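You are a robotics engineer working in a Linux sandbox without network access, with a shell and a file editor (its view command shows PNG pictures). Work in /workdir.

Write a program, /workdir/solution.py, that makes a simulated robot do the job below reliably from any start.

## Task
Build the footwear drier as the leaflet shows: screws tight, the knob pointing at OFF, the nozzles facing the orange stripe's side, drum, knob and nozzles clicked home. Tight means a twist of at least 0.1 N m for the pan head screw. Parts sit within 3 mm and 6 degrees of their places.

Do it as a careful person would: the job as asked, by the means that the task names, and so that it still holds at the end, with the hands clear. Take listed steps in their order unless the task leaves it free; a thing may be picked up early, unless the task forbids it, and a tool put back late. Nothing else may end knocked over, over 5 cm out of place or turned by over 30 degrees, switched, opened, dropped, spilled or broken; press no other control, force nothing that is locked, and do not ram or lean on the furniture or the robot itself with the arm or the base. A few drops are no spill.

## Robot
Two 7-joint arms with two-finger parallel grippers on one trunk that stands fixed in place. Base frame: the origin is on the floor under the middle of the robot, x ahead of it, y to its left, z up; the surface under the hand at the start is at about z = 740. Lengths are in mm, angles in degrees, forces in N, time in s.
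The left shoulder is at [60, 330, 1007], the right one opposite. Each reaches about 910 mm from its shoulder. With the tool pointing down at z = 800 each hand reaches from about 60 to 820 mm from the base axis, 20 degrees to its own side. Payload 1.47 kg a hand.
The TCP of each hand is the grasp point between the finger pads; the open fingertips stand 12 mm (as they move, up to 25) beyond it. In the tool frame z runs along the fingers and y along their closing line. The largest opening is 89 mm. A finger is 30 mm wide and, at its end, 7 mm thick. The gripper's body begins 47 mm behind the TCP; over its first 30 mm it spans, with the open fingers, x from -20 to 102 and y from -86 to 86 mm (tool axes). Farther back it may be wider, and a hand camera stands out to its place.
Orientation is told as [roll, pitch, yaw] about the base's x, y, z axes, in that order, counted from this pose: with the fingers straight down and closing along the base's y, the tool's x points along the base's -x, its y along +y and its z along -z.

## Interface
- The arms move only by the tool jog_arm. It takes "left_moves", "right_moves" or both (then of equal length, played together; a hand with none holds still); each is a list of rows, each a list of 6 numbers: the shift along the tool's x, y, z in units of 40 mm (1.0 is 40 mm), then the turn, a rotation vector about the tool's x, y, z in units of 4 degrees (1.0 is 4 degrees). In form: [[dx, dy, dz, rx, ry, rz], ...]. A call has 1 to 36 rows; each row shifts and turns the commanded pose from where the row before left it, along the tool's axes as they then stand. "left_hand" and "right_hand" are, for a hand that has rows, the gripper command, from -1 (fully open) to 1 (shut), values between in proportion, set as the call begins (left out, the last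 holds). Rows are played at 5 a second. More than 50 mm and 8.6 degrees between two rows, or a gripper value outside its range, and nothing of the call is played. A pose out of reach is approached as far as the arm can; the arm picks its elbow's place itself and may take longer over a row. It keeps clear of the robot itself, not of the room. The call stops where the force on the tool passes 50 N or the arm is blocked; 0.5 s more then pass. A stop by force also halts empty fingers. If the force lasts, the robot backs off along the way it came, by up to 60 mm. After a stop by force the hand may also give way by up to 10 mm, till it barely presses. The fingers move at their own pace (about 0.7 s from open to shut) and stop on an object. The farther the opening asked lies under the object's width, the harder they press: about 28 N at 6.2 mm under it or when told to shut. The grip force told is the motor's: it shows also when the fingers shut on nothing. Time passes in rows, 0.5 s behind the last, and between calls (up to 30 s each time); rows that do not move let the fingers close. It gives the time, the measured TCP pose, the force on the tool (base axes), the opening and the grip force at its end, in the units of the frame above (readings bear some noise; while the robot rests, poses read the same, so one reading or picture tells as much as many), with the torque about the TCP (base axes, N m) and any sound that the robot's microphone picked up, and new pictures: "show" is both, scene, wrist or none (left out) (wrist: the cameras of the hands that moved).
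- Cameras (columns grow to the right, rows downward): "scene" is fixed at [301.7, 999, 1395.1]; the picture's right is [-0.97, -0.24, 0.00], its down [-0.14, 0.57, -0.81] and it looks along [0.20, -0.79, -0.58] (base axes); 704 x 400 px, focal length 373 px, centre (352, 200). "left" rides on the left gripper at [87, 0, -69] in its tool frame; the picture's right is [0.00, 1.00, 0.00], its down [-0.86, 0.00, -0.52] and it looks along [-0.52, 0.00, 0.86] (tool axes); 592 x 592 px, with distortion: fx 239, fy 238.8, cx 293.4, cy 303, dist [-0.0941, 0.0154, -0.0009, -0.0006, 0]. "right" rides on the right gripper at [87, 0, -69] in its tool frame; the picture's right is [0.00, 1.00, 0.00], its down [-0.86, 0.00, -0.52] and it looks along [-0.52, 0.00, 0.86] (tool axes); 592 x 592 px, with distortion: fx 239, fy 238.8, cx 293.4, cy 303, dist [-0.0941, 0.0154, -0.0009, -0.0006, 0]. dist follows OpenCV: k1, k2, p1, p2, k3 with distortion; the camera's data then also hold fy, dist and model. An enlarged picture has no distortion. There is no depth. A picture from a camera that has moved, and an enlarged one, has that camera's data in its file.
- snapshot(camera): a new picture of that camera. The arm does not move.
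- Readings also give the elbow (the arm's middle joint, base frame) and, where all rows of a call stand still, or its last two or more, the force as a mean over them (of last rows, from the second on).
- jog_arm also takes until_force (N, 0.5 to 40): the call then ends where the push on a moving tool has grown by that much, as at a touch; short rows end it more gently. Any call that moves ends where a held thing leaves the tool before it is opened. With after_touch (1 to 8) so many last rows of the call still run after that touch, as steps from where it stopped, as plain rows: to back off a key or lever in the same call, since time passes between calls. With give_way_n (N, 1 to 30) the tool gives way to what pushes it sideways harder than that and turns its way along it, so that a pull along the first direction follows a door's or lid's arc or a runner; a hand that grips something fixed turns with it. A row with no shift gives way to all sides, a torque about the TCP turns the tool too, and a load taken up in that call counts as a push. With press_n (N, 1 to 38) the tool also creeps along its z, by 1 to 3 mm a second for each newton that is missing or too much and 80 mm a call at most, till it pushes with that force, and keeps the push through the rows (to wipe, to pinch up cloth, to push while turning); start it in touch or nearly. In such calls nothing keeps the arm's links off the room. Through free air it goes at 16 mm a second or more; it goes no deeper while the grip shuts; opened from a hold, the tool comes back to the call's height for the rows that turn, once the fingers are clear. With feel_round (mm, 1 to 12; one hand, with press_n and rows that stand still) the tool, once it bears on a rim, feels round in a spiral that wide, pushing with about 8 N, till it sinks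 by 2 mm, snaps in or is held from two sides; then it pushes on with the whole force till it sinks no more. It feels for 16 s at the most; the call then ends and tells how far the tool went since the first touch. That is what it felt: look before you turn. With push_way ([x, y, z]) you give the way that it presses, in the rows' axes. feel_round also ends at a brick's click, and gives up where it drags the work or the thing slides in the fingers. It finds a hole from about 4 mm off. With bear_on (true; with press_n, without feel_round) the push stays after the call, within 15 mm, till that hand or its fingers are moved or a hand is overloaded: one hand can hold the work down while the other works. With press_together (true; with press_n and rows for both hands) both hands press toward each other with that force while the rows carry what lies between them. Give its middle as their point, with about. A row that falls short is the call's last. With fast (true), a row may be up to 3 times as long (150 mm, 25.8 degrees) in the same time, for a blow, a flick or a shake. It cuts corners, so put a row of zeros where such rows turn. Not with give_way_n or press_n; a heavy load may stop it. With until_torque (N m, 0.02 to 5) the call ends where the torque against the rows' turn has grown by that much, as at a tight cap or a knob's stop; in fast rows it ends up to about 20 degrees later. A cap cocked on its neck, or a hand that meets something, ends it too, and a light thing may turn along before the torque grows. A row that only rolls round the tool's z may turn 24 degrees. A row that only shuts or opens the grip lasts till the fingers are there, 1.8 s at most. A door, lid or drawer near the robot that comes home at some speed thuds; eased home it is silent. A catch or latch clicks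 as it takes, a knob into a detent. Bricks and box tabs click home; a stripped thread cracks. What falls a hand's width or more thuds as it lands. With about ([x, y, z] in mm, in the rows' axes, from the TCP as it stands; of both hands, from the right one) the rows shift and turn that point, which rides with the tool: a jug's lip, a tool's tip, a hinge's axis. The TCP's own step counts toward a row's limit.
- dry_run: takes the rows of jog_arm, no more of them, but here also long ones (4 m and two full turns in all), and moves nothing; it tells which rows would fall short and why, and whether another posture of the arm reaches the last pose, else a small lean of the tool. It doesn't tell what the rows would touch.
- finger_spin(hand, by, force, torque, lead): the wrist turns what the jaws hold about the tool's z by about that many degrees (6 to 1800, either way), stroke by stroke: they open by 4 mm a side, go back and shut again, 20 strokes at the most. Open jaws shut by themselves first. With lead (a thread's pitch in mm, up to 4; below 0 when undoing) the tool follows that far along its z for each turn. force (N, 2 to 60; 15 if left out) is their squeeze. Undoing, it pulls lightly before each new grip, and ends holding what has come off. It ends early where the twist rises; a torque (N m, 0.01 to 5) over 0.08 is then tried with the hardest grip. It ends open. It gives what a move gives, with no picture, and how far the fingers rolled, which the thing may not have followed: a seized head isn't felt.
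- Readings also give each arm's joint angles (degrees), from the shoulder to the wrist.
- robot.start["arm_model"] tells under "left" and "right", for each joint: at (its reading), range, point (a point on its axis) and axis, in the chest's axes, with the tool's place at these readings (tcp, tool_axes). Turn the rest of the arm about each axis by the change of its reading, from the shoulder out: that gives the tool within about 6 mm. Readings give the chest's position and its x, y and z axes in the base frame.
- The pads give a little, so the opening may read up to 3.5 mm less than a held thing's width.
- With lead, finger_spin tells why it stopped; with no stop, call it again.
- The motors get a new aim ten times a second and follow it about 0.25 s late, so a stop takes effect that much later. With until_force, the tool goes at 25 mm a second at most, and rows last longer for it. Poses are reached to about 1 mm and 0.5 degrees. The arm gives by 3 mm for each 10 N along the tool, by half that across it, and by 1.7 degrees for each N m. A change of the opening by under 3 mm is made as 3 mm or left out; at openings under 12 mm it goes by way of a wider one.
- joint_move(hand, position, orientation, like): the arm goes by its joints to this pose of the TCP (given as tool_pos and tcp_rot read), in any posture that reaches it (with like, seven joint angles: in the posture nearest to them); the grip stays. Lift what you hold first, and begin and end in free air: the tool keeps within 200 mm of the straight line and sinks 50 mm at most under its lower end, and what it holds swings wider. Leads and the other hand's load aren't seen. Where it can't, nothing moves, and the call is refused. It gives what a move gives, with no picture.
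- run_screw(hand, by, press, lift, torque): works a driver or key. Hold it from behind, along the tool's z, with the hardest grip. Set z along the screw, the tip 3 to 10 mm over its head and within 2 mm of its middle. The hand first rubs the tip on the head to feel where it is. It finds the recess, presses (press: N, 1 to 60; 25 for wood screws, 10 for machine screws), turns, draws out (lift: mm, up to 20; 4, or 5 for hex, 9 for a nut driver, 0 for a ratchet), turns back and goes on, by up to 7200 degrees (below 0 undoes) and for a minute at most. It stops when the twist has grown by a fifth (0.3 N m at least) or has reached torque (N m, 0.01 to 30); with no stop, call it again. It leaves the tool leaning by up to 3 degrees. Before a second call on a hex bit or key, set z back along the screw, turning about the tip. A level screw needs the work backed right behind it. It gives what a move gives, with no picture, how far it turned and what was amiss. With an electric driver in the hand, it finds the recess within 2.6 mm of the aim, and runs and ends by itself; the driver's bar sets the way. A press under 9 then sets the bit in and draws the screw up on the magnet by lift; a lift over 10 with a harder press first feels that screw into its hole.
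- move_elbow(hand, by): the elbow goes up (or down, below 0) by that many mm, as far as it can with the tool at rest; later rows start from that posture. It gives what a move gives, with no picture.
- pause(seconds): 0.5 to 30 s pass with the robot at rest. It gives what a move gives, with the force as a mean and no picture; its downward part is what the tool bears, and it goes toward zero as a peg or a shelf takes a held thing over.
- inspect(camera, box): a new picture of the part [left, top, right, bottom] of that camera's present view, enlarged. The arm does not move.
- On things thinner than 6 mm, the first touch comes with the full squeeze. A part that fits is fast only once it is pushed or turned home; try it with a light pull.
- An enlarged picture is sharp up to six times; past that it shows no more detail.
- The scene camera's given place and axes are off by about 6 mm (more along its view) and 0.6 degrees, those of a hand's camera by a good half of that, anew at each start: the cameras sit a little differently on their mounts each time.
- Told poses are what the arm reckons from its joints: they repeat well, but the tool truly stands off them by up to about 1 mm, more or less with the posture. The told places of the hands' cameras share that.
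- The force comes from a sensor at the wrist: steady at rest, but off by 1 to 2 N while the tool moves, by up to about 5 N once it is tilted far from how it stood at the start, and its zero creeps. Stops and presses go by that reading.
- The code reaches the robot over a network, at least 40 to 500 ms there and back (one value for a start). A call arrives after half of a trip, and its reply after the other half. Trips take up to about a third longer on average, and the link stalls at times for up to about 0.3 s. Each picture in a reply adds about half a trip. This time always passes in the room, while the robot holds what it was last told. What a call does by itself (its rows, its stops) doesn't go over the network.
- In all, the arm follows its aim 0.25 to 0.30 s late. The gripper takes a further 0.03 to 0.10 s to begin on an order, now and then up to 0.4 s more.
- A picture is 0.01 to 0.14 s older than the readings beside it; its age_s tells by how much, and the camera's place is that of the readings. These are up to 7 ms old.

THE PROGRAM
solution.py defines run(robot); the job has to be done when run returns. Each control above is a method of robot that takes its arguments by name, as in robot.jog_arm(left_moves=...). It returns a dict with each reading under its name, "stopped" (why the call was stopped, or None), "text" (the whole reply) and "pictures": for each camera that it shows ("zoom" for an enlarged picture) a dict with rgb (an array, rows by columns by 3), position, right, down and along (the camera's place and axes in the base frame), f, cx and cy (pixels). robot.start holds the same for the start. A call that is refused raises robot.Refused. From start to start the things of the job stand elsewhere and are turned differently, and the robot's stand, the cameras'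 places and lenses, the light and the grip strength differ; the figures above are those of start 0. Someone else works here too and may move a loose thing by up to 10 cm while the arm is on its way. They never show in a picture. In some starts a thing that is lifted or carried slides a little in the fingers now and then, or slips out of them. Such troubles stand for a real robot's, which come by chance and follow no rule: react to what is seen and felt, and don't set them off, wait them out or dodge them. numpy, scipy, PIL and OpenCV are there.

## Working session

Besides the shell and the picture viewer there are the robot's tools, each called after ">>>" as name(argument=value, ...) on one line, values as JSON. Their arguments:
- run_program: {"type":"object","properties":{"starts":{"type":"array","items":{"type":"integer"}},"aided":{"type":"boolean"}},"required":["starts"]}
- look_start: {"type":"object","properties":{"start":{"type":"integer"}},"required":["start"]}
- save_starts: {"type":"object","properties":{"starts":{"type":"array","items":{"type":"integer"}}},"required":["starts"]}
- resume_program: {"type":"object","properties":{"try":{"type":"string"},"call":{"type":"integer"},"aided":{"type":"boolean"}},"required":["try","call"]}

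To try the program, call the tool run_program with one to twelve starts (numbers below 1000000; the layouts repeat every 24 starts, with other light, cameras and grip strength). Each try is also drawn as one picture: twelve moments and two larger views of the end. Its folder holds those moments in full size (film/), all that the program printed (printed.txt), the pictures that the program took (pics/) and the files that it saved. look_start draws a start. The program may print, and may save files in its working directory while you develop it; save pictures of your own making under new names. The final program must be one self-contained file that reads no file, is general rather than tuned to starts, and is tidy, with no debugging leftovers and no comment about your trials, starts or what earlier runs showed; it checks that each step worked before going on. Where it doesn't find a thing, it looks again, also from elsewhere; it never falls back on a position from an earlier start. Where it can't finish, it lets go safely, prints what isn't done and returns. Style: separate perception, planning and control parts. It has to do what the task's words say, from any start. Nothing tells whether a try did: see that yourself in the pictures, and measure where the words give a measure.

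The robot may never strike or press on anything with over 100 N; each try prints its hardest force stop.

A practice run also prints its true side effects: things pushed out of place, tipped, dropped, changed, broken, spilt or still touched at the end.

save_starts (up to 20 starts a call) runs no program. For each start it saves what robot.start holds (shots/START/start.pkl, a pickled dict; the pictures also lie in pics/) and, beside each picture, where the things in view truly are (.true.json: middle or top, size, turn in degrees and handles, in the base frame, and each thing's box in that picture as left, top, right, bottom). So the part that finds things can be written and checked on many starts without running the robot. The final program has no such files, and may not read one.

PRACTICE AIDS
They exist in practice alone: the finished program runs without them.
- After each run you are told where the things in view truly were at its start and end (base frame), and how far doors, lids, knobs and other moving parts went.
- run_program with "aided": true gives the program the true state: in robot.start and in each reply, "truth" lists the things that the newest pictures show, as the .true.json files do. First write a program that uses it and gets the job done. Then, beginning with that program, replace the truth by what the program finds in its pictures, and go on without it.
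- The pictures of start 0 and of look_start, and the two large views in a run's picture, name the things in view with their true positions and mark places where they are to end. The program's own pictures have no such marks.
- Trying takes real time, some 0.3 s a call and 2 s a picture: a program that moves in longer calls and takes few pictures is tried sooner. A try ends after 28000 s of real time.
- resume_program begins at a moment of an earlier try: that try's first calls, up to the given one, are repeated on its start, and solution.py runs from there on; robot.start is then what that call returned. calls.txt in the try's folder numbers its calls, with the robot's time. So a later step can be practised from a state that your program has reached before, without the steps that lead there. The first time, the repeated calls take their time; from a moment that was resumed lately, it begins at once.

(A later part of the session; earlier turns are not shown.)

```bash
cd /workdir; cat dev/src/60_control* dev/hook.py
```

```text
# ======================================================================================================
# CONTROL
# ======================================================================================================

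class Trouble(Exception):
    """Something has not gone as planned, and may be tried again."""


class Arm:
    """One arm with its gripper and its camera."""

    ROW_UNITS, MOST_ROWS, WIDEST = np.array([40, 40, 40, 4, 4, 4]), 36, 88.8

    def __init__(self, robot, side):
        self.robot, self.side = robot, side
        self.shoulder = np.add(robot.start["chest position"], robot.start["arm_model"][side]["point"][0])
        self.load, self.parked, self.snapped = None, False, False
        self.table_hue, self.idle_force = None, 0.0     # how its camera shows the table; what its wrist reads in free air
        self.parking = pointing_down((*self.shoulder[:2] + (260, 130 * np.sign(self.shoulder[1])), TABLE + 360))
        self._read(robot.start)
        self.aim, self.readings = self.pose, 1          # the commanded pose, as judged from so many readings
        picture = robot.start["pictures"][side]
        left, _, right = np.linalg.svd(np.c_[picture["right"], picture["down"], picture["along"]])
        self.mount = inv(self.pose) @ frame(left @ right, picture["position"])

    def _read(self, reply):
        place, angles, self.opening, self.elbow, joints = (
            reply[f"{self.side}_{name}"] for name in ("tool_pos", "tcp_rot", "opening", "elbow", "joint angles"))
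        self.pose = frame(Rotation.from_euler("xyz", angles, degrees=True).as_matrix() @ HAND_DOWN, place)
        self.twist = joints[6] * np.sign(self.shoulder[1])
        self.snapped |= "snap" in str(reply.get("heard"))
        return reply

    def _call(self, name, **arguments):
        try:
            return getattr(self.robot, name)(**arguments)
        except self.robot.Refused as refusal:
            raise Trouble(f"{name} was refused: {refusal}") from None

    def _rows(self, poses, stride):
        rows, at = [], self.aim
        for pose in poses:
            distance, angle = gap(at, pose)
            count = max(1, int(np.ceil(max(distance / stride, angle / min(stride, 6)))))
            stops = [between(at, pose, step / count) for step in range(count + 1)]
            rows += [twist_of(inv(a) @ b) / self.ROW_UNITS for a, b in zip(stops, stops[1:])]
            at = pose
        return rows

    def _jog(self, poses=(), stride=30, still=0, opening=None, **options):
        """Plays rows through the poses and then some that stand still. Returns why it was stopped, if it was."""
        rows = np.round(self._rows(poses, stride) + [np.zeros(6)] * still, 5)
        if opening is not None:
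            options[f"{self.side}_hand"] = float(np.clip(1 - 2 * opening / self.WIDEST, -1, 1))
        for part in np.array_split(rows, np.ceil(len(rows) / self.MOST_ROWS)):
            stopped = self._read(self._call("jog_arm", **{f"{self.side}_moves": part.tolist()}, **options))["stopped"]
            if stopped:
                break
        aim = poses[-1] if len(poses) else self.aim
        distance, angle = gap(aim, self.pose)
        if stopped or "press_n" in options or distance > 2 or angle > 1:
            self.aim, self.readings = self.pose, 1
        elif len(poses):
            self.readings = min(self.readings + 1, 5)
            self.aim = between(aim, self.pose, 1 / self.readings)
        if self.load is not None and self.is_empty() and opening is None:
            raise Trouble(f"the {self.load.kind.name} slipped out of the fingers")
        return stopped

    def is_empty(self):
        return self.opening < 1.5 and self.load.kind is not CASE

    def move(self, *poses, stride=30, opening=None):
        """Goes through the poses in free air, and makes sure of the last."""
        for path in (poses, poses[-1:], poses[-1:]):
            stopped = self._jog(path, stride, opening=opening)
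            distance, angle = gap(self.pose, poses[-1])
            if stopped or distance > 25:
                break
            if distance < 1.5 and angle < 1:
                return
        if stopped or distance > 3.5 or angle > 2:
            raise Trouble(f"the {self.side} arm fell {distance:.0f} mm short: {stopped or 'out of reach'}")

    def rise(self, height, stride=30):
        self.move(shift(z=height) @ self.aim, stride=stride)

    def touch(self, pose, force, stride):
        """Goes toward the pose until it meets with a force. Returns whether it did."""
        return bool(self._jog([pose], stride, until_force=force))

    def press(self, force, seconds):
        """Bears straight down, giving way to the sides."""
        self._jog(still=round(5 * seconds), press_n=min(force + max(self.idle_force, 0), 38),
                  push_way=np.round(-self.pose[2, :3], 4).tolist(), give_way_n=1 if force < 8 else 2)

    def ease(self):
        """Takes the force off after pressing."""
        self.press(1.5, 2)

    def set_opening(self, opening):
        self._jog(still=1 if opening == 0 else 3, opening=opening)

    def pause(self):
        return self._read(self._call("pause", seconds=0.5))

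    def raise_elbow(self):
        """Brings the elbow back up, where it has sunk. Returns whether the arm then stands as planned."""
        planned = Posture(self.shoulder, self.pose[None]).elbow[0]
        if planned[2] - self.elbow[2] > 15:
            self._read(self._call("move_elbow", hand=self.side, by=float(planned[2] - self.elbow[2])))
        return norm(planned - self.elbow) < 150

    def unwind(self, pose):
        """Goes up, and then by the joints to an upright pose, with the elbow up and the wrist untwisted."""
        hanging = 0 if self.load is None else self.pose[2, 3] - self.load.corners()[:, 2].min()
        self._jog([shift(z=max(0, pose[2, 3] + hanging - self.pose[2, 3])) @ self.pose])
        like = [-np.sign(self.shoulder[1]) * heading(pose[:3, 3] - self.shoulder), -25, 0, 120, 0, 80, 0]
        angles = Rotation.from_matrix(pose[:3, :3] @ HAND_DOWN).as_euler("xyz", degrees=True)
        self._read(self._call("joint_move", hand=self.side, position=(pose[:3, 3] + hanging * Z).tolist(),
                              orientation=angles.tolist(), like=like))
        self.aim, self.readings = self.pose, 1

    def run_screw(self, torque):
        """Turns the screw under the held screwdriver. Returns why it stopped, if it did."""
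        reply = self._read(self._call("run_screw", hand=self.side, by=3600, press=10, lift=4, torque=torque))
        self.aim, self.readings = self.pose, 1
        return reply["stopped"]

    def look(self):
        """The whole picture of the hand's camera, once the arm is at rest."""
        self.idle_force = self.pause()[f"{self.side}_mean force"][2]
        picture = self._call("snapshot", camera=self.side)["pictures"][self.side]
        return View(picture, self.pose @ self.mount, [Body(hand_shape(round(self.opening)), self.pose)])

    def enlarge(self, view, points):
        """The part of the present view that shows the points, enlarged; none if that is most of the view."""
        pixels = view.project(points)
        low, high = pixels.min(0) - 12, pixels.max(0) + 12
        half = max((high - low).max() / 2, view.size[0] / 12 + 1)
        if half > view.size[0] / 3:
            return []
        middle = np.clip((low + high) / 2, half, np.array(view.size) - 1 - half)
        picture = self._call("inspect", camera=self.side, box=np.r_[middle - half, middle + half].astype(int).tolist())
        return [View(picture["pictures"]["zoom"], view.pose, view.screens)]


# ---------------- development hook: logging, records for replay, saved states ----------------
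import os, re, pickle, time, resource, traceback
_LOG = open('log.txt', 'w', buffering=1); _S = dict(t=0, n=0, truth=[], job=None, views=[])
def r1(x, n=1): return np.round(np.asarray(x, float), n).tolist()
def log(*a): print('%6.1f #%d' % (_S['t'], _S['n']), *a, file=_LOG)
_NAMES = {'drier case': CASE, 'socket plate': PLATE, 'blower motor': MOTOR, 'blower drum': DRUM, 'heater block': HEATER, 'air filter': FILTER, 'clockwork timer': TIMER, 'scent pod': POD, 'timer knob': KNOB, 'long pipe': LONG_PIPE, 'short pipe': SHORT_PIPE, 'pan head screw': SCREW, 'air nozzle': NOZZLE}
def err(thing):
    c = [t for t in _S['truth'] if _NAMES.get(t['name']) is thing.kind]
    if not c or thing.local is None: return ''
    t = min(c, key=lambda t: norm(t['centre'] - thing.centre))
    return 'ERR%s tilt %d/%s' % (r1(thing.centre - t['centre']), angle_between(thing.pose[:3, 2], Z), t.get('tilt', 0)) + (' yaw%+d' % wrap(heading(thing.pose[:3, 0]) - t['yaw']) if len(thing.kind.spins) == 1 else '')
_CALLS = open('calls.log', 'w', buffering=1); _SEEN = set()
def _strays(truth):
    w = _S['job'].world
    for t in truth:
        c = [x for x in w.things if x.kind is _NAMES.get(t['name']) and x.local is not None]
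        if c and len(c) == len(w.all_of(c[0].kind)):
            x = min(c, key=lambda x: norm(x.centre - t['centre'])); key = (t['name'], *np.round(np.array(t['centre']) / 10))
            if norm(x.centre - t['centre']) > 7 and key not in _SEEN: _SEEN.add(key); log('STRAY', t['name'], 'is', r1(t['centre'], 0), 'tilt', t.get('tilt'), 'yaw', t['yaw'], 'believed', r1(x.centre, 0), 'held' if isinstance(x.base, Arm) else 'seated' if x.base else 'loose')
_call0 = Arm._call
def _call(self, name, **k):
    try: r = _call0(self, name, **k)
    except Trouble as t: log('REFUSED', t); raise
    _S['n'] += 1; _S['t'] = r.get('time_s', _S['t'])
    if r.get('truth'): _S['truth'] = r['truth'] + (_S['truth'] if name == 'inspect' else [])
    if name == 'snapshot': _strays(r.get('truth') or [])
    if name not in ('snapshot', 'inspect'):
        print(_S['n'], _S['t'], name, self.side[0], {a: len(b) if a.endswith('moves') else b for a, b in k.items()}, *(r.get(self.side + '_' + a) for a in ('tool_pos', 'tcp_rot', 'wrist_force', 'opening', 'joint angles', 'elbow')), r.get('stopped'), r.get('heard'), [l for l in r.get('text', '').splitlines() if not re.match(r'[a-z_ ]+: ', l)], file=_CALLS)
    o = {a: b for a, b in k.items() if a in ('until_force', 'press_n', 'by')}; s = self.side
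    if 'pictures' in r and name in ('snapshot', 'inspect'): return r
    if o or r.get('stopped') or r.get('heard'):
        log('   .', s[0], name[:4], *('%s=%.3g' % (a[:5], b) for a, b in o.items()), r[s + '_tool_pos'], 'F', r[s + '_wrist_force'], 'o', r[s + '_opening'], 'TOUCH' if 'as much as was asked' in (r.get('stopped') or '') else (r.get('stopped') or '')[:90], r.get('heard') or '', r.get('turned') or '')
    return r
Arm._call = _call
def _wrap(cls, name, before=None, after=None):
    f = getattr(cls, name)
    def g(*a, **k):
        t = time.process_time(); pre = before(*a, **k) if before else None
        r = f(*a, **k)
        if after: log(after(r, pre, *a, **k), '[%.0fs]' % (time.process_time() - t) if time.process_time() - t > 3 else '')
        return r
    setattr(cls, name, g)
def desc(m):
    if not m: return 'NONE'
    a, b = m.start @ m.grip, m.goal @ m.grip; P = Posture(m.arm.shoulder, np.array([a, b]))
    return '%s %s c%.1f w%d lean %d/%d tw %d/%d %s->%s %s' % (m.thing.kind.name, m.arm.side[0], m.cost, m.width, angle_between(a[:3, 2], -Z), angle_between(b[:3, 2], -Z), *P.twist, r1(a[:3, 3], 0), r1(b[:3, 3], 0), 'FINAL' if m.final else '')
_fit0 = fit; _FITS = []
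def fit(*a, **k):
    r = _fit0(*a, **k); _FITS.append(round(r[1], 2)); return r
def dump(tag, world, thing, views):
    """everything needed to repeat a fit offline"""
    def v(x):
        x = copy.copy(x); d = dict(x.__dict__, rgb=cv2.imencode('.png', x.rgb)[1], screens=[(b.pose, next(o for o in range(100) if hand_shape(o) is b.shape)) for b in x.screens])
        if x.labels is not None: d['labels'] = cv2.imencode('.png', x.labels)[1]
        return d
    os.makedirs('d', exist_ok=True)
    pickle.dump(dict(state=state(_S['job']), index=thing and world.things.index(thing), views=[v(x) for x in views], truth=_S['truth']), open('d/%04d_%s.pkl' % (_S['n'], tag), 'wb'))
def state(job):
    w, arms = job.world, job.hands.arms; ref = lambda b: None if b is None else ('a', arms.index(b)) if b in arms else ('t', w.things.index(b))
    seats = [s for _, _, ss in job.steps for s in ss if s]
    return dict(edges=w.edges, things=[(t.local, ref(t.base), t.found, dict(fast=t.fast)) for t in w.things], seats=[(ref(s.thing), s.sunk) for s in seats], shunned=job.hands.shunned,
                arms=[{k: ref(x) if k == 'load' else x for k, x in a.__dict__.items() if k != 'robot'} for a in arms], n=_S['n'], step=_S.get('step'))
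def restore(job, st):
    w, arms = job.world, job.hands.arms; de = lambda r: None if r is None else (arms if r[0] == 'a' else w.things)[r[1]]
    w.edges = st['edges']; job.hands.shunned[:] = st['shunned']
    for t, (l, b, f, m) in zip(w.things, st['things']): t.local, t.base, t.found, t.fast = l, de(b), f, m['fast']
    for s, (t, c) in zip([s for _, _, ss in job.steps for s in ss if s], st['seats']): s.thing, s.sunk = de(t), c
    for a, d in zip(arms, st['arms']): a.__dict__.update(d); a.load = de(d['load'])
def _pre(tag):
    def pre(w, thing, views): dump(tag, w, thing, views); _FITS.clear(); return thing.pose.copy()
    return pre
def _delta(pre, t): return r1(np.r_[t.centre - carry(pre, t.shape.centre), twist_of(inv(pre) @ t.kind.turned_like(t.pose, pre))[3:]])
_wrap(World, 'locate', _pre('locate'), lambda r, pre, w, t, v: '  locate %s %.2f at %s d%s %s' % (t.kind.name, r, r1(t.heart, 0), _delta(pre, t), err(t)))
_wrap(World, 'refit_held', _pre('held'), lambda r, pre, w, t, v: '  held %s %s d%s %s' % (t.kind.name, _FITS, _delta(pre, t), err(t)))
_wrap(World, 'measure', _pre('measure'), lambda r, pre, w, t, v: '  measure %s %s d%s %s' % (t.kind.name, _FITS, _delta(pre, t), err(t)))
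_wrap(World, 'refit', lambda w, t, v: t.pose.copy(), lambda r, pre, w, t, v: '    refit %s %s %s d%s %s' % (t.kind.name, r, _FITS[-1], _delta(pre, t), err(t)))
_wrap(World, 'discover', lambda w, v, k: len(k) > 4 and dump('survey', w, None, v), lambda r, pre, w, v, k: 'discover; missing %s' % [t.kind.name for t in w.missing()] if len(k) > 4 else '')
_wrap(Hands, 'grasp', lambda h, m: log('GRASP', desc(m)), lambda r, pre, h, m: '  grasped %s o %.1f' % (r, m.arm.opening))
_wrap(Hands, 'insert', lambda h, a, s, g: log(' insert: tool z at place %.1f entry %.1f loose %.1f idle %.1f' % ((g @ inv(a.load.local))[2, 3] - s.lowest, s.entry, s.loose, a.idle_force)))
_wrap(Hands, 'click', lambda h, s: log(' click', s.kind.name))
_wrap(Hands, 'drag', lambda h, a, p: log(' drag', r1(p[0][:2, 3], 0), r1(p[-1][:2, 3], 0), round(gap(p[0], p[-1])[1])))
_wrap(Hands, 'check', lambda h, t, s: log('CHECK', t.kind.name))
_wrap(Hands, 'drive', None, lambda r, pre, h, m, s: '  driven fast %s sunk %.1f' % (s.thing.fast, s.sunk))
_wrap(Hands, 'examine', lambda h, t: log('EXAMINE', t.kind.name, r1(t.heart, 0)))
_wrap(Hands, 'survey', lambda h, *a: log('SURVEY', a))
_wrap(Arm, 'unwind', lambda h, *a: log('UNWIND'))
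_wrap(Planner, 'toward', None, lambda r, pre, p, *a: ' plan ' + ('ok' if r else 'NONE ' + p.kind.name))
_t0 = Trouble.__init__
def _trouble(self, *a): Exception.__init__(self, *a); log('TROUBLE', *a); dump('trouble', _S['job'].world, None, [])
Trouble.__init__ = _trouble
_do0 = Job.do
def _do(self, step, seat):
    index = [(s, x) for _, s, xs in self.steps for x in xs].index((step, seat)); _S['step'] = index
    if index > _S.get('stop', 99): raise KeyboardInterrupt
    if index > _S.get('far', -1):
        _S['far'] = index
        log('STEP', index, step.__name__, seat.kind.name if seat else '', 'cpu %.0f rss %d' % (time.process_time(), resource.getrusage(0).ru_maxrss / 1000))
        dump('step%d' % index, self.world, None, [])
    return _do0(step, seat)
Job.do = _do
def run(robot):
    resumed = 'arm_model' not in robot.start
    if resumed:
        st = pickle.load(open(open('/workdir/dev/resume.txt').read().strip(), 'rb'))['state']
        s0 = pickle.load(open('/workdir/shots/0/start.pkl', 'rb')); robot.start = {**s0, **{k: v for k, v in robot.start.items() if k != 'pictures'}}
    job = _S['job'] = Job(robot)
    if os.path.exists('/workdir/dev/stop.txt'): _S['stop'] = int(open('/workdir/dev/stop.txt').read())
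    if resumed: restore(job, st); _S['far'], _S['n'] = st['step'] - 1, st['n']
    try: job.run()
    except KeyboardInterrupt: pass
    except Exception: log('CRASH', traceback.format_exc()); raise
    log('END cpu %.0f rss %d' % (time.process_time(), resource.getrusage(0).ru_maxrss / 1000))
```

```bash
cd /workdir; cat dev/src/65_skills*
```

```text
class Seat:
    """The place of a part on a base (a thing, or the part in another seat). Heights count from that place.

    entry   the height at which the part meets the seat's rim
    loose   the height at which it comes to rest, before it is clicked or screwed home
    let_go  the height at which the fingers leave it to drop in, if they cannot follow it down
    """

    def __init__(self, kind, base, place, entry, loose=0.0, let_go=None):
        self.kind, self._base, self.place = kind, base, place
        self.entry, self.loose, self.let_go = entry, loose, let_go
        self.thing, self.sunk = None, 0.0       # the part in it, and how far that has been screwed in

    @property
    def base(self):
        return self._base.thing if isinstance(self._base, Seat) else self._base

    @property
    def is_filled(self):
        return self.thing is not None and self.thing.base is self.base is not None

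    @property
    def home(self):
        return self.base.pose @ self.place

    @property
    def lowest(self):
        return self.loose if self.let_go is None else self.let_go

    @property
    def target(self):
        """The pose to which the hand brings the part."""
        return self.home @ shift(z=self.lowest)

    @property
    def rise(self):
        """How far above the target the hand takes its last look."""
        return self.entry - self.lowest + 22

    def holds(self, thing):
        """Whether a part sits in the seat, loose or fast."""
        error = twist_of(inv(self.home) @ self.kind.turned_like(thing.pose, self.home))
        return norm(error[:2]) < 3 and -4 < error[2] < self.loose + 4 and norm(error[3:5]) < (12 if self.let_go else 6)

    def take(self, thing):
        """Notes that the part is in the seat. One that can turn there keeps its heading."""
        yaw = twist_of(inv(self.home) @ thing.pose)[5] if self.kind in (KNOB, NOZZLE) else 0
        self.thing, thing.base = thing, self.base
        thing.local = self.place @ shift(z=0 if thing.fast else self.loose - self.sunk) @ turn(Z, yaw)


class Hands:
    """The skills of the two arms: looking for things, taking them, and putting them in place."""

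    SURVEY = {"left": ((380, 700), (620, 580), (400, 420), (660, 300), (400, 130), (620, 60)),
              "right": ((400, -60), (640, -130), (640, -350), (400, -330))}
    PECKS = [(0, 0), (1, 0), (-1, 0), (0, 1), (0, -1), (2, 0), (-2, 0), (1, 1), (-1, -1), (1, -1), (-1, 1), (3, 0), (-3, 0)]
    TORQUE, RECESS = 0.25, 5                    # N m to which a screw is tightened; how deep the driver sits in its head

    def __init__(self, robot, world):
        self.world, self.arms = world, [Arm(robot, "left"), Arm(robot, "right")]
        self.shunned = []                               # tool poses at which something has gone wrong
        self.pressed = []                               # the parts that have been pressed home
        self.holster = Seat(DRIVER, world.one(JIG), shift(*HOLSTER, 11.5), entry=73)

    def planner(self, thing, **options):
        return Planner(self.world, thing, self.arms, self.shunned, **options)

    # ---- Travelling ----

    def _route(self, arm, goal, opening):
        points = [hand_cloud(round(width))[0][::3] for width in (arm.opening, opening) if width is not None]
        if arm.load is not None:
            points.append(load_points(arm.load.kind, inv(arm.load.local)))
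        unseen = max((thing.kind.height for thing in self.world.missing()), default=0)
        relief = Relief(self.world.besides(arm.load), TABLE + unseen)
        return route(arm.shoulder, relief, arm.aim, goal, np.vstack(points), arm.twist)

    def _follow(self, arm, poses, goal, opening):
        if opening is not None and abs(opening - arm.opening) > 2:
            arm.move(poses[0])
        arm.move(*poses, opening=opening)
        arm.raise_elbow()
        arm.move(goal)

    def park(self, arm):
        if not arm.parked:
            poses = self._route(arm, arm.parking, None)
            if poses is not None:
                self._follow(arm, poses, arm.parking, None)
            if poses is None or not arm.raise_elbow():
                arm.unwind(arm.parking)
            arm.parked = True

    def travel(self, arm, goal, opening=None):
        """Takes the hand over all things to the goal. The other arm makes room first."""
        for other in self.arms:
            if other is not arm:
                self.park(other)
        poses = self._route(arm, goal, opening)
        if poses is None:
            self.park(arm)
            poses = self._route(arm, goal, opening)
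        if poses is None:
            raise Trouble(f"the {arm.side} hand has no way to its goal")
        arm.parked = False
        self._follow(arm, poses, goal, opening)

    # ---- Looking ----

    def look(self, arm, *clouds):
        """The hand's view, and enlarged views of the clouds of points."""
        view = arm.look()
        label_colours(view, arm.table_hue)
        self.world.blank_room(view)
        self.world.notice_gone(view)
        return [view] + [enlarged for points in clouds for enlarged in arm.enlarge(view, points)]

    def survey(self, offset=(0, 0), yaw=180):
        """Views of the whole table, for each arm."""
        views = {arm: [] for arm in self.arms}
        for arm in self.arms:
            for place in self.SURVEY[arm.side]:
                pose = pointing_down((*np.add(place, offset), TABLE + 320), yaw, 28)
                if np.isfinite(Posture(arm.shoulder, pose[None]).strain(lenient=1)[0]):
                    self.travel(arm, pose, Arm.WIDEST)
                    views[arm].append(arm.look())
        return views

    def first_survey(self):
        """Surveys the table, and learns from it how each camera sits and what colour it gives the table."""
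        world, by_arm = self.world, self.survey()
        for arm, views in by_arm.items():
            arm.mount = fit_mount(views, arm.mount, arm.opening)
            arm.table_hue = table_hue(views)
            for view in views:
                label_colours(view, arm.table_hue)
        everything = sum(by_arm.values(), [])
        world.outline_table(everything)
        world.discover(everything, (EASEL, CASE, PLATE, RACK))
        for (arm, views), kinds in zip(by_arm.items(), ((CASE, PLATE), (CASE, RACK))):
            bodies = [thing for thing in world.besides() if thing.kind in kinds]
            if bodies:
                arm.mount = arm.mount @ fit_tilt(bodies, views, inv(arm.mount)[:3, 3])
        for view in everything:
            world.blank_room(view)
        for thing in world.besides():
            thing.pose = Search(thing.kind, everything, world.besides(thing)).refine(thing.pose, 2.0, False)[0]
        return everything

    def later_survey(self, offset, yaw):
        by_arm = self.survey(offset, yaw)
        for arm, views in by_arm.items():
            for view in views:
                label_colours(view, arm.table_hue)
                self.world.blank_room(view)
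                self.world.notice_gone(view)
        return sum(by_arm.values(), [])

    def overlook(self, thing, earlier, *clouds):
        """Views of a thing from a good side, other than that of the earlier views."""
        arm, tool = plan_view(self.arms, self.world, thing, [view.eye for view in earlier])
        if arm is None:
            return []
        self.travel(arm, tool, Arm.WIDEST)
        return self.look(arm, *clouds or [thing.corners()])

    def examine(self, thing):
        """Looks closely at where a thing is thought to be, from two sides if it is large or in doubt."""
        views = self.overlook(thing, [])
        if views and (thing.kind in (CASE, PLATE) or self.world.locate(thing, views) < World.SURE):
            self.world.locate(thing, views + self.overlook(thing, views))

    def track_down(self, views):
        """Takes in what the views show of the missing things, and examines the likely places of the rest."""
        self.world.discover(views, INVENTORY)
        refuted = collections.defaultdict(list)
        for thing in self.world.missing():
            for tumbled in (False, False, True) + (False,) * 3 * (thing.kind is SCREW):
                pose, merit = self.world.search(thing, views, away_from(refuted[thing.kind]), tumbled)
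                if merit > 0:
                    thing.pose = pose
                    self.examine(thing)
                    if thing.found:
                        break
                    refuted[thing.kind].append(carry(pose, thing.kind.heart))

    def find_missing(self):
        """Looks for each missing thing where it was last, and then all over the table from new sides."""
        for thing in self.world.missing():
            if thing.local is not None:
                self.examine(thing)
        for offset, yaw in (((0, 0), 180), ((-30, 90), 150), ((20, -90), 210)):
            if self.world.missing():
                self.track_down(self.later_survey(offset, yaw))
        if self.world.missing():
            raise Trouble(f"the {self.world.missing()[0].kind.name} cannot be found")

    # ---- Taking and putting ----

    def grasp(self, move):
        """Takes hold of a thing. Returns False, without doing so, if it is not where the move expects it."""
        arm, thing = move.arm, move.thing
        with self.shunning(move.start @ move.grip):
            self.travel(arm, shift(z=HOVER) @ move.start @ move.grip, pick_opening(move.width))
            views = self.look(arm, thing.corners())
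            if thing.base is None:
                self.world.locate(thing, views)
            elif not self.world.refit(thing, views):
                raise Trouble(f"the {thing.kind.name} is not where it was")
            start = thing.kind.turned_like(thing.pose, move.start)
            distance, angle = gap(start @ shift(*thing.kind.heart), move.start @ shift(*thing.kind.heart))
            if not thing.found or distance > 4 or angle > 5:
                return False
            self._descend(arm, thing, start @ move.grip)
            arm.set_opening(0)
            if not -4.5 - 3 * (thing.kind is SCREW) < arm.opening - move.width < 3:
                width = arm.opening
                arm.set_opening(pick_opening(move.width))
                raise Trouble(f"the fingers shut to {width:.0f} mm on the {thing.kind.name}")
        error = twist_of(inv(start @ move.grip) @ arm.pose) * (1, 0, 1, 0, 1, 0)        # the pads settle the rest
        thing.base, thing.local, arm.load = arm, inv(move.grip @ pose_of(error)), thing
        return True

    @contextlib.contextmanager
    def shunning(self, tool):
        """Keeps later plans away from this pose of the tool, if trouble arises."""
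        try:
            yield
        except Trouble:
            self.shunned.append(tool)
            raise

    def _descend(self, arm, thing, tool):
        """Lowers the open hand round a thing. Where the fingertips must all but touch the ground, it feels for it."""
        clearance = carry(tool, hand_cloud(round(arm.opening))[0])[:, 2].min() - thing.corners()[:, 2].min()
        arm.move(shift(z=HOVER - 10) @ tool)
        if clearance < 2 and thing.base is None and not arm.touch(shift(z=2) @ tool, 8, 5):
            if arm.touch(shift(z=-clearance - 2.5) @ tool, 3, 0.5) and arm.pose[2, 3] < tool[2, 3] + 2:
                tool = shift(z=arm.pose[2, 3] + max(clearance, 0.8) - tool[2, 3]) @ tool
        arm.touch(tool, 8, 5)
        if gap(arm.pose, tool)[0] > 3:
            raise Trouble(f"the hand met something on its way down to the {thing.kind.name}")

    def release(self, arm, base=None):
        """Opens the fingers a little and lifts them clear."""
        arm.load.ride_on(base)
        arm.load = None
        arm.set_opening(release_opening(arm.opening + 1))
        arm.rise(10, stride=5)
        arm.rise(HOVER - 10)

    def deliver(self, move, seat=None):
        """Carries the held thing to the move's goal; if it has slid too far for that, it is set down elsewhere."""
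        arm, thing = move.arm, move.thing
        for _ in range(4):
            rise = seat.rise if move.final else HOVER
            self.travel(arm, shift(z=rise) @ move.goal @ move.grip)
            foot = thing.corners()[thing.corners()[:, 2] < thing.corners()[:, 2].min() + 50]
            views = self.look(arm, np.vstack([foot, foot - move.final * rise * Z]))
            self.world.refit_held(thing, views)
            if move.final and not self.world.refit(seat.base, views):
                raise Trouble(f"the {seat.base.kind.name} is not where it was")
            goal = thing.kind.turned_like(seat.target, move.goal) if move.final else move.goal
            distance, angle = gap(goal @ inv(thing.local), move.goal @ move.grip)
            if distance < 6 and angle < 4:
                return self.insert(arm, seat, goal) if move.final else self.set_down(arm, goal)
            planner = self.planner(thing)
            move = move.final and planner.direct(seat.target, seat.rise) or planner.aside()
            if move is None:
                break
        raise Trouble(f"the {thing.kind.name} sits badly in the fingers")

    def set_down(self, arm, goal):
        tool = goal @ inv(arm.load.local)
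        arm.move(shift(z=25) @ tool)
        if not arm.touch(shift(z=4) @ tool, 6, 3):
            arm.touch(shift(z=-4) @ tool, 3, 0.7)
        thing = arm.load
        self.release(arm)
        thing.pose = goal

    def insert(self, arm, seat, goal):
        """Lowers the held part into its seat, trying round about if it lands on the rim, and checks that it is in."""
        thing, delicate = arm.load, seat.let_go is not None
        tool, spacing = shift(z=-seat.lowest) @ goal @ inv(thing.local), 1.0 if delicate else 1.8
        sight = unit((thing.heart - carry(arm.pose, arm.mount[:3, 3])) * (1, 1, 0))
        arm.snapped, height = False, seat.entry + 11
        with self.shunning(tool):
            for along, aside in self.PECKS:
                aim = moved(tool, spacing * (along * sight + aside * np.cross(Z, sight)))
                arm.move(shift(z=height + 4) @ aim, stride=10)
                if delicate:
                    arm.touch(shift(z=seat.entry + 3) @ aim, 3, 2)
                    arm.touch(shift(z=seat.lowest) @ aim, 2, 0.5)
                else:
                    arm.touch(shift(z=seat.lowest - 1) @ aim, 4, 1.5)
                    arm.press(6, 2.5)
                height = arm.pose[2, 3] - tool[2, 3]
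                if height < seat.entry - 2.3:
                    break
                arm.rise(4 if delicate else 6, stride=3)
            else:
                raise Trouble(f"the {thing.kind.name} does not go into its seat")
            if not delicate:
                if height > seat.loose + 1:
                    arm.press(14, 3)
                arm.ease()
                if arm.pose[2, 3] - tool[2, 3] > seat.loose + 4:
                    raise Trouble(f"the {thing.kind.name} sticks above its seat")
            thing.fast = arm.snapped
            self.release(arm)
            seat.take(thing)
            self.confirm(arm, seat)

    def is_seated(self, seat, views):
        """Whether the views show the part in its seat. If they do not seem to, it is looked at from two more sides."""
        thing = seat.thing
        for attempt in range(3):
            if attempt:
                views = self.overlook(thing, views) + views[:2 * (attempt - 1)]
            before = thing.local
            seated = self.world.measure(thing, views) and seat.holds(thing)
            thing.local = thing.local if seated else before
            seat.take(thing)
            if seated:
                return True
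        return False

    def confirm(self, arm, seat):
        if not self.is_seated(seat, self.look(arm, seat.thing.corners())):
            raise Trouble(f"the {seat.kind.name} is not in its seat")

    def check(self, stand, seats):
        """Looks whether the case or the jig is still in its place, and all that shows of the parts seated on it."""
        def showing():
            return (seat for seat in seats
                    if seat.is_filled and seat.thing.rides_on(stand) and not self.world.is_covered(seat.thing))

        views = self.overlook(stand, [], stand.corners(), *(seat.thing.corners() for seat in showing()))
        plate = self.world.one(PLATE)
        if not self.world.refit(plate if plate.base is stand else stand, views[:1]):
            self.examine(stand)
        for seat in showing():
            thing = seat.thing
            zooms = sorted((view for view in views[1:] if view.frames(thing.corners()).all()), key=lambda view: view.focal)
            if stand.found and not self.is_seated(seat, views[:1] + zooms[-1:]):
                thing.ride_on(None)
                self.examine(thing)

    def click(self, seat):
        """Presses a part home with the shut fingertips till it clicks, or for a second time with all force."""
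        thing = seat.thing
        arm, tool = plan_press(self.arms, Relief(self.world.besides()), carry(thing.pose, thing.kind.height * Z))
        if arm is None:
            raise Trouble(f"no hand can press on the {thing.kind.name}")
        self.travel(arm, shift(z=25) @ tool, 0)
        arm.snapped, arm.idle_force = False, 0.0
        arm.move(shift(z=8) @ tool)
        arm.touch(shift(z=-8) @ tool, 3, 1.5)
        for force in (12, 22, 31, 38, 38):
            if not arm.snapped:
                arm.press(force, 2.5)
        arm.ease()
        sunk = tool[2, 3] - arm.pose[2, 3]
        arm.rise(10, stride=5)
        arm.rise(HOVER - 20)
        thing.fast = arm.snapped or (thing in self.pressed and sunk > seat.loose - 2)
        self.pressed.append(thing)
        seat.take(thing)
        self.confirm(arm, seat)
        if not thing.fast:
            raise Trouble(f"the {thing.kind.name} has not clicked")

    def straighten(self, seat):
        """Turns a seated part till it points the right way."""
        thing = seat.thing
        for _ in range(4):
            error = twist_of(inv(thing.pose) @ seat.home)[5]
            if abs(error) < 3:
                return
            move = self.planner(thing).direct(thing.pose @ turn(Z, error), 0)
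            if move is None:
                break
            if self.grasp(move):
                try:
                    move.arm.move(thing.pose @ turn(Z, twist_of(inv(thing.pose) @ seat.home)[5]) @ inv(thing.local), stride=2)
                finally:
                    self.release(move.arm, seat.base)
                self.confirm(move.arm, seat)
        raise Trouble(f"the {thing.kind.name} does not point the right way")

    def drag(self, arm, path):
        """Draws the held case along the path, with the gripped wall a little off the table."""
        case, grip = arm.load, inv(arm.load.local)
        try:
            for pose in path:
                if arm.touch(shift(z=3) @ pose @ grip, 25, 5):
                    break
            arm.touch(shift(z=-3) @ arm.aim, 10, 1)
        finally:
            self.release(arm)
            case.pose = upright(case.pose)
        self.examine(case)

    def drive(self, move, seat):
        """Sets the held screwdriver on a screw and turns it. The screw is fast if it is then tight and down."""
        arm, driver, screw = move.arm, move.thing, seat.thing
        self.travel(arm, shift(z=20) @ move.goal @ move.grip)
        views = self.look(arm, np.vstack([screw.corners(), driver.pose[:3, 3] + 30 * Z]))
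        if not self.world.refit_held(driver, views) or not self.world.measure(screw, views):
            raise Trouble("the screw and the screwdriver's tip are not both seen")
        seat.take(screw)
        plumb = pointing_down((0, 0, 0), heading(-arm.aim[:3, 0]))
        on_head = moved(plumb, carry(screw.pose, SCREW.height * Z) - carry(plumb, driver.local[:3, 3]))
        arm.move(shift(z=15) @ on_head)
        arm.move(shift(z=6) @ on_head, stride=5)
        stopped = next(filter(None, (arm.run_screw(self.TORQUE) for _ in range(8))), "")
        lowest = arm.pose
        arm.rise(8, stride=4)
        arm.rise(22)
        views = self.look(arm, np.vstack([screw.corners(), driver.pose[:3, 3] + 30 * Z]))
        self.world.refit_held(driver, views)
        proud = carry(inv(seat.home) @ lowest, driver.local[:3, 3])[2] + self.RECESS - SCREW.height
        seat.sunk = np.clip(seat.loose - proud, 0, seat.loose)
        seat.take(screw)
        screw.fast = self.world.measure(screw, views) and "grown" in stopped and proud < 2.5
        seat.take(screw)

    def free(self, arm):
        """Leaves the hand empty: the screwdriver goes back to its holster, a part onto the table."""
        thing = arm.load
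        if thing is None:
            return
        arm.pause()
        if arm.is_empty():
            arm.load = None
            return self.world.lose(thing)
        planner = self.planner(thing)
        move = thing.kind is DRIVER and planner.direct(self.holster.target, self.holster.rise)
        if move:
            return self.deliver(move, self.holster)
        move = planner.aside() or planner.anyhow()
        if move is None:
            raise Trouble(f"there is no room to set the {thing.kind.name} down")
        self.travel(arm, shift(z=HOVER) @ move.goal @ move.grip)
        self.set_down(arm, move.goal)
```

```bash
cd /workdir; cat dev/src/70_job* dev/replay.py dev/edit.py
```

```text
# ======================================================================================================
# JOB
# ======================================================================================================

class Job:
    """The leaflet's steps. Each can be taken up again from wherever it was left."""

    TRIES = 8

    def __init__(self, robot):
        self.world = World()
        self.hands = Hands(robot, self.world)
        case = self.world.one(CASE)
        motor = Seat(MOTOR, case, shift(0, 12, FLOOR), entry=7.5)
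        drum = Seat(DRUM, motor, shift(z=23), entry=9, loose=1)
        heaters = [Seat(HEATER, case, shift(x, 0, FLOOR), entry=14) for x in (-58, 58)]
        air_filter = Seat(FILTER, case, shift(0, 60, FLOOR), entry=14.5)
        timer = Seat(TIMER, case, shift(0, -48, FLOOR), entry=9)
        plate = Seat(PLATE, case, shift(z=LEDGE), entry=7)
        screws = [Seat(SCREW, plate, shift(*at, -10), entry=16, loose=6, let_go=12) for at in SCREW_HOLES]
        pod = Seat(POD, plate, shift(0, 45, 6), entry=9)
        knob = Seat(KNOB, timer, shift(z=LEDGE + 7.7 - FLOOR), entry=13, loose=0.9)
        pipes = [Seat(LONG_PIPE if at[1] > 0 else SHORT_PIPE, plate, shift(*at, 6), entry=24) for at in SOCKETS]
        nozzles = [Seat(NOZZLE, pipe, shift(z=pipe.kind.height - 14), entry=14, loose=4.8) for pipe in reversed(pipes)]
        self.steps = [
            ("find the parts", self.take_stock, [None]),
            ("set the case within reach", self.bring_case_near, [None]),
            ("put the motor in its ring", self.install, [motor]),
            ("click the drum on the motor", self.snap_on, [drum]),
            ("put the heaters in", self.install, heaters),
            ("put the filter and the timer in", self.install, [air_filter, timer]),
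            ("check the inside", self.check_inside, [None]),
            ("put the plate on", self.install, [plate]),
            ("put the screws in their holes", self.install, screws),
            ("tighten the screws", self.tighten, screws),
            ("put the screwdriver back", self.install, [self.hands.holster]),
            ("put the scent pod in", self.install, [pod]),
            ("click the knob on, pointing at OFF", self.snap_on, [knob]),
            ("put the pipes in", self.install, pipes),
            ("click the nozzles on, facing the stripe", self.snap_on, nozzles),
            ("check the drier", self.check_last, [None])]
        self.inner_seats = [motor, drum, *heaters, air_filter, timer]
        self.outer_seats = [plate, *screws, pod, knob, *pipes, *nozzles]

    def run(self):
        """Goes through the steps. After trouble it looks what is amiss and starts over, passing what is still done."""
        troubles, at = collections.Counter(), (0, None)
        while True:
            try:
                if troubles:
                    self.recover()
                for index, (_, step, seats) in enumerate(self.steps):
                    for seat in seats:
                        at = index, seat
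                        self.do(step, seat)
                print("The footwear drier is built.")
                break
            except Trouble as trouble:
                troubles[at] += 1
                if troubles[at] >= self.TRIES:
                    print(f"Stopped, as {trouble}. Not done: {'; '.join(step[0] for step in self.steps[at[0]:])}.")
                    break
        self.stand_clear()

    @staticmethod
    def do(step, seat):
        return step() if seat is None else step(seat)

    def recover(self):
        for arm in self.hands.arms:
            self.hands.free(arm)
        if self.world.one(CASE).found:
            self.hands.check(self.world.one(CASE), self.outer_seats if self.is_closed() else self.inner_seats)
        if self.hands.holster.is_filled and self.is_closed():
            self.hands.check(self.world.one(JIG), [self.hands.holster])

    def is_closed(self):
        """Whether the plate lies on the case, well or badly."""
        return self.world.one(PLATE).found and self.world.one(PLATE).heart[2] > TABLE + 30

    def check_inside(self):
        if not self.is_closed():
            self.check(self.world.one(CASE), self.inner_seats)

    def check_last(self):
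        self.check(self.world.one(JIG), [self.hands.holster])
        self.check(self.world.one(CASE), self.outer_seats)
        for seat in self.outer_seats:
            if seat.kind in (KNOB, NOZZLE):
                self.hands.straighten(seat)

    def check(self, stand, seats):
        self.hands.check(stand, seats)
        for seat in seats:
            if not seat.is_filled:
                raise Trouble(f"the {seat.kind.name} has left its seat")

    def stand_clear(self):
        for arm in self.hands.arms:
            for action in (self.hands.free, self.hands.free, self.hands.park):
                with contextlib.suppress(Trouble):
                    action(arm)

    def take_stock(self):
        if self.world.edges is None:
            self.hands.track_down(self.hands.first_survey())
        self.hands.find_missing()

    def carry_out(self, move, seat=None):
        if self.hands.grasp(move):
            move.thing.fast = False
            self.hands.deliver(move, seat)

    def bring_case_near(self):
        """Draws the case to where the left hand can stand upright over all of it, after clearing the way."""
        hands, arm = self.hands, self.hands.arms[0]
        for _ in range(0 if self.is_closed() else 14):
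            hands.find_missing()
            path, blockers = case_place(self.world, arm.shoulder)
            if gap(path[0], path[-1])[0] < 1 and gap(path[0], path[-1])[1] < 1:
                return
            if blockers:
                keep_out = [Body(CASE.shape, pose) for pose in path]
                move = next(filter(None, (hands.planner(thing).aside(keep_out) for thing in blockers)), None)
            else:
                move = plan_drag(self.world, arm, path, hands.shunned)
            if move is None:
                return
            if blockers:
                self.carry_out(move)
            elif hands.grasp(move):
                hands.drag(arm, path)

    def install(self, seat):
        """Brings a part to its seat, by way of the table and after clearing the way where that is needed."""
        hands, last = self.hands, None
        for arm in () if seat.is_filled else hands.arms:
            hands.free(arm)
        for _ in range(12):
            if seat.is_filled:
                return
            hands.find_missing()
            parts = [thing for thing in self.world.all_of(seat.kind) if thing.base is None]
            parts.sort(key=lambda thing: (thing is not last, thing.pose[2, 2] < 0.9, norm(thing.heart - seat.home[:3, 3])))
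            for part in parts:
                if seat.holds(part):
                    return seat.take(part)
            plans = itertools.chain(
                (hands.planner(part).toward(seat.target, seat.rise) for part in parts),
                (plan_clearing(self.world, part, hands.arms, hands.shunned, seat.target, seat.rise) for part in parts))
            move = next(filter(None, plans), None)
            if move is None:
                for part in parts:
                    hands.examine(part)
                raise Trouble(f"no way is found to bring the {seat.kind.name} to its seat")
            last = move.thing if move.thing in parts else last
            self.carry_out(move, seat)
        raise Trouble(f"the {seat.kind.name} has not come to its seat")

    def snap_on(self, seat):
        self.install(seat)
        if not seat.thing.fast:
            self.hands.click(seat)
        if seat.kind in (KNOB, NOZZLE):
            self.hands.straighten(seat)

    def tighten(self, seat):
        """Takes the screwdriver from behind, anew if it has swung in the fingers, and drives the screw home."""
        hands, driver = self.hands, self.world.one(DRIVER)
        for _ in range(5):
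            if seat.thing.fast:
                return
            if driver.base not in hands.arms or angle_between(driver.local[:3, 2], -Z) > 1.5:
                self.install(hands.holster)
            over_head = seat.home @ shift(z=seat.loose + SCREW.height + 6)
            move = hands.planner(driver, grips=Grips([pointing_down((0, 0, 180))], [32], [0])).direct(over_head, 20)
            if move is None:
                raise Trouble("the screwdriver cannot be brought over the screw")
            if driver.base is move.arm or hands.grasp(move):
                hands.drive(move, seat)
        raise Trouble("the screw does not get tight")


def run(robot):
    Job(robot).run()
"""exec(open('/workdir/dev/replay.py').read()); W,thing,views,truth,arms = replay('028_start0',601)"""
import sys; sys.path.insert(0,'/workdir/dev')
from load import *
load(globals(),'70')
_NAMES = {'drier case': CASE, 'socket plate': PLATE, 'blower motor': MOTOR, 'blower drum': DRUM, 'heater block': HEATER, 'air filter': FILTER, 'clockwork timer': TIMER, 'scent pod': POD, 'timer knob': KNOB, 'long pipe': LONG_PIPE, 'short pipe': SHORT_PIPE, 'pan head screw': SCREW, 'air nozzle': NOZZLE}
def dumps(run,tag=''): return sorted(glob.glob('/workdir/runs/%s/d/*_%s*.pkl'%(run,tag)))
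def replay(run,n=None,tag=''):
    f=run if n is None else glob.glob('/workdir/runs/%s/d/%04d_%s*.pkl'%(run,n,tag))[0]
    d=pickle.load(open(f,'rb')); st=d['state']; W=World(); W.edges=st['edges']
    arms=[Arm.__new__(Arm) for _ in st['arms']]; de=lambda r: None if r is None else (arms if r[0]=='a' else W.things)[r[1]]
    for t,(l,b,fo,*more) in zip(W.things,st['things']):
        t.local,t.base,t.found=l,de(b),fo
        if more: t.__dict__.update(more[0])
    for a,x in zip(arms,st['arms']): a.__dict__.update(x); a.load=de(x['load'])
    views=[]
    for x in d['views']:
        v=View.__new__(View); v.__dict__.update(x); v.rgb=cv2.imdecode(x['rgb'],1); v.screens=[Body(hand_shape(o),p) for p,o in x['screens']]
        if x['labels'] is not None: v.labels=cv2.imdecode(x['labels'],0)
        views.append(v)
    W.st=st
    return W,None if d['index'] is None else W.things[d['index']],views,d['truth'],arms
def err(thing,truth):
    c=[t for t in truth if _NAMES.get(t['name']) is thing.kind]
    if not c: return None
    t=min(c,key=lambda t: norm(t['centre']-thing.centre))
    return np.r_[thing.centre-t['centre'],wrap(heading(thing.pose[:3,0])-t['yaw']) if len(thing.kind.spins)==1 else 0,angle_between(thing.pose[:3,2],Z)-t.get('tilt',0)]
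import glob
def _files(p): return [p] if '/' in p else glob.glob('/workdir/dev/src/'+p+'*')+sorted(glob.glob('/workdir/dev/src/*.py'))
def _find(p,a):
    for f in _files(p):
        s=open(f).read()
        if s.count(a)==1: return f,s
        if s.count(a)>1: break
    print('EDIT FAILED',p,s.count(a),repr(a[:150])); return None,None
def edit(p,*pairs):
    for a,b in pairs:
        f,s=_find(p,a)
        if f: open(f,'w').write(s.replace(a,b))
def cut(p,start,end,new):
    f,s=_find(p,start)
    if not f: return
    a=s.index(start); b=s.find(end,a+1) if end else len(s)
    if b<0: return print('CUT END FAILED',repr(end))
    open(f,'w').write(s[:a]+new+s[b:])
```

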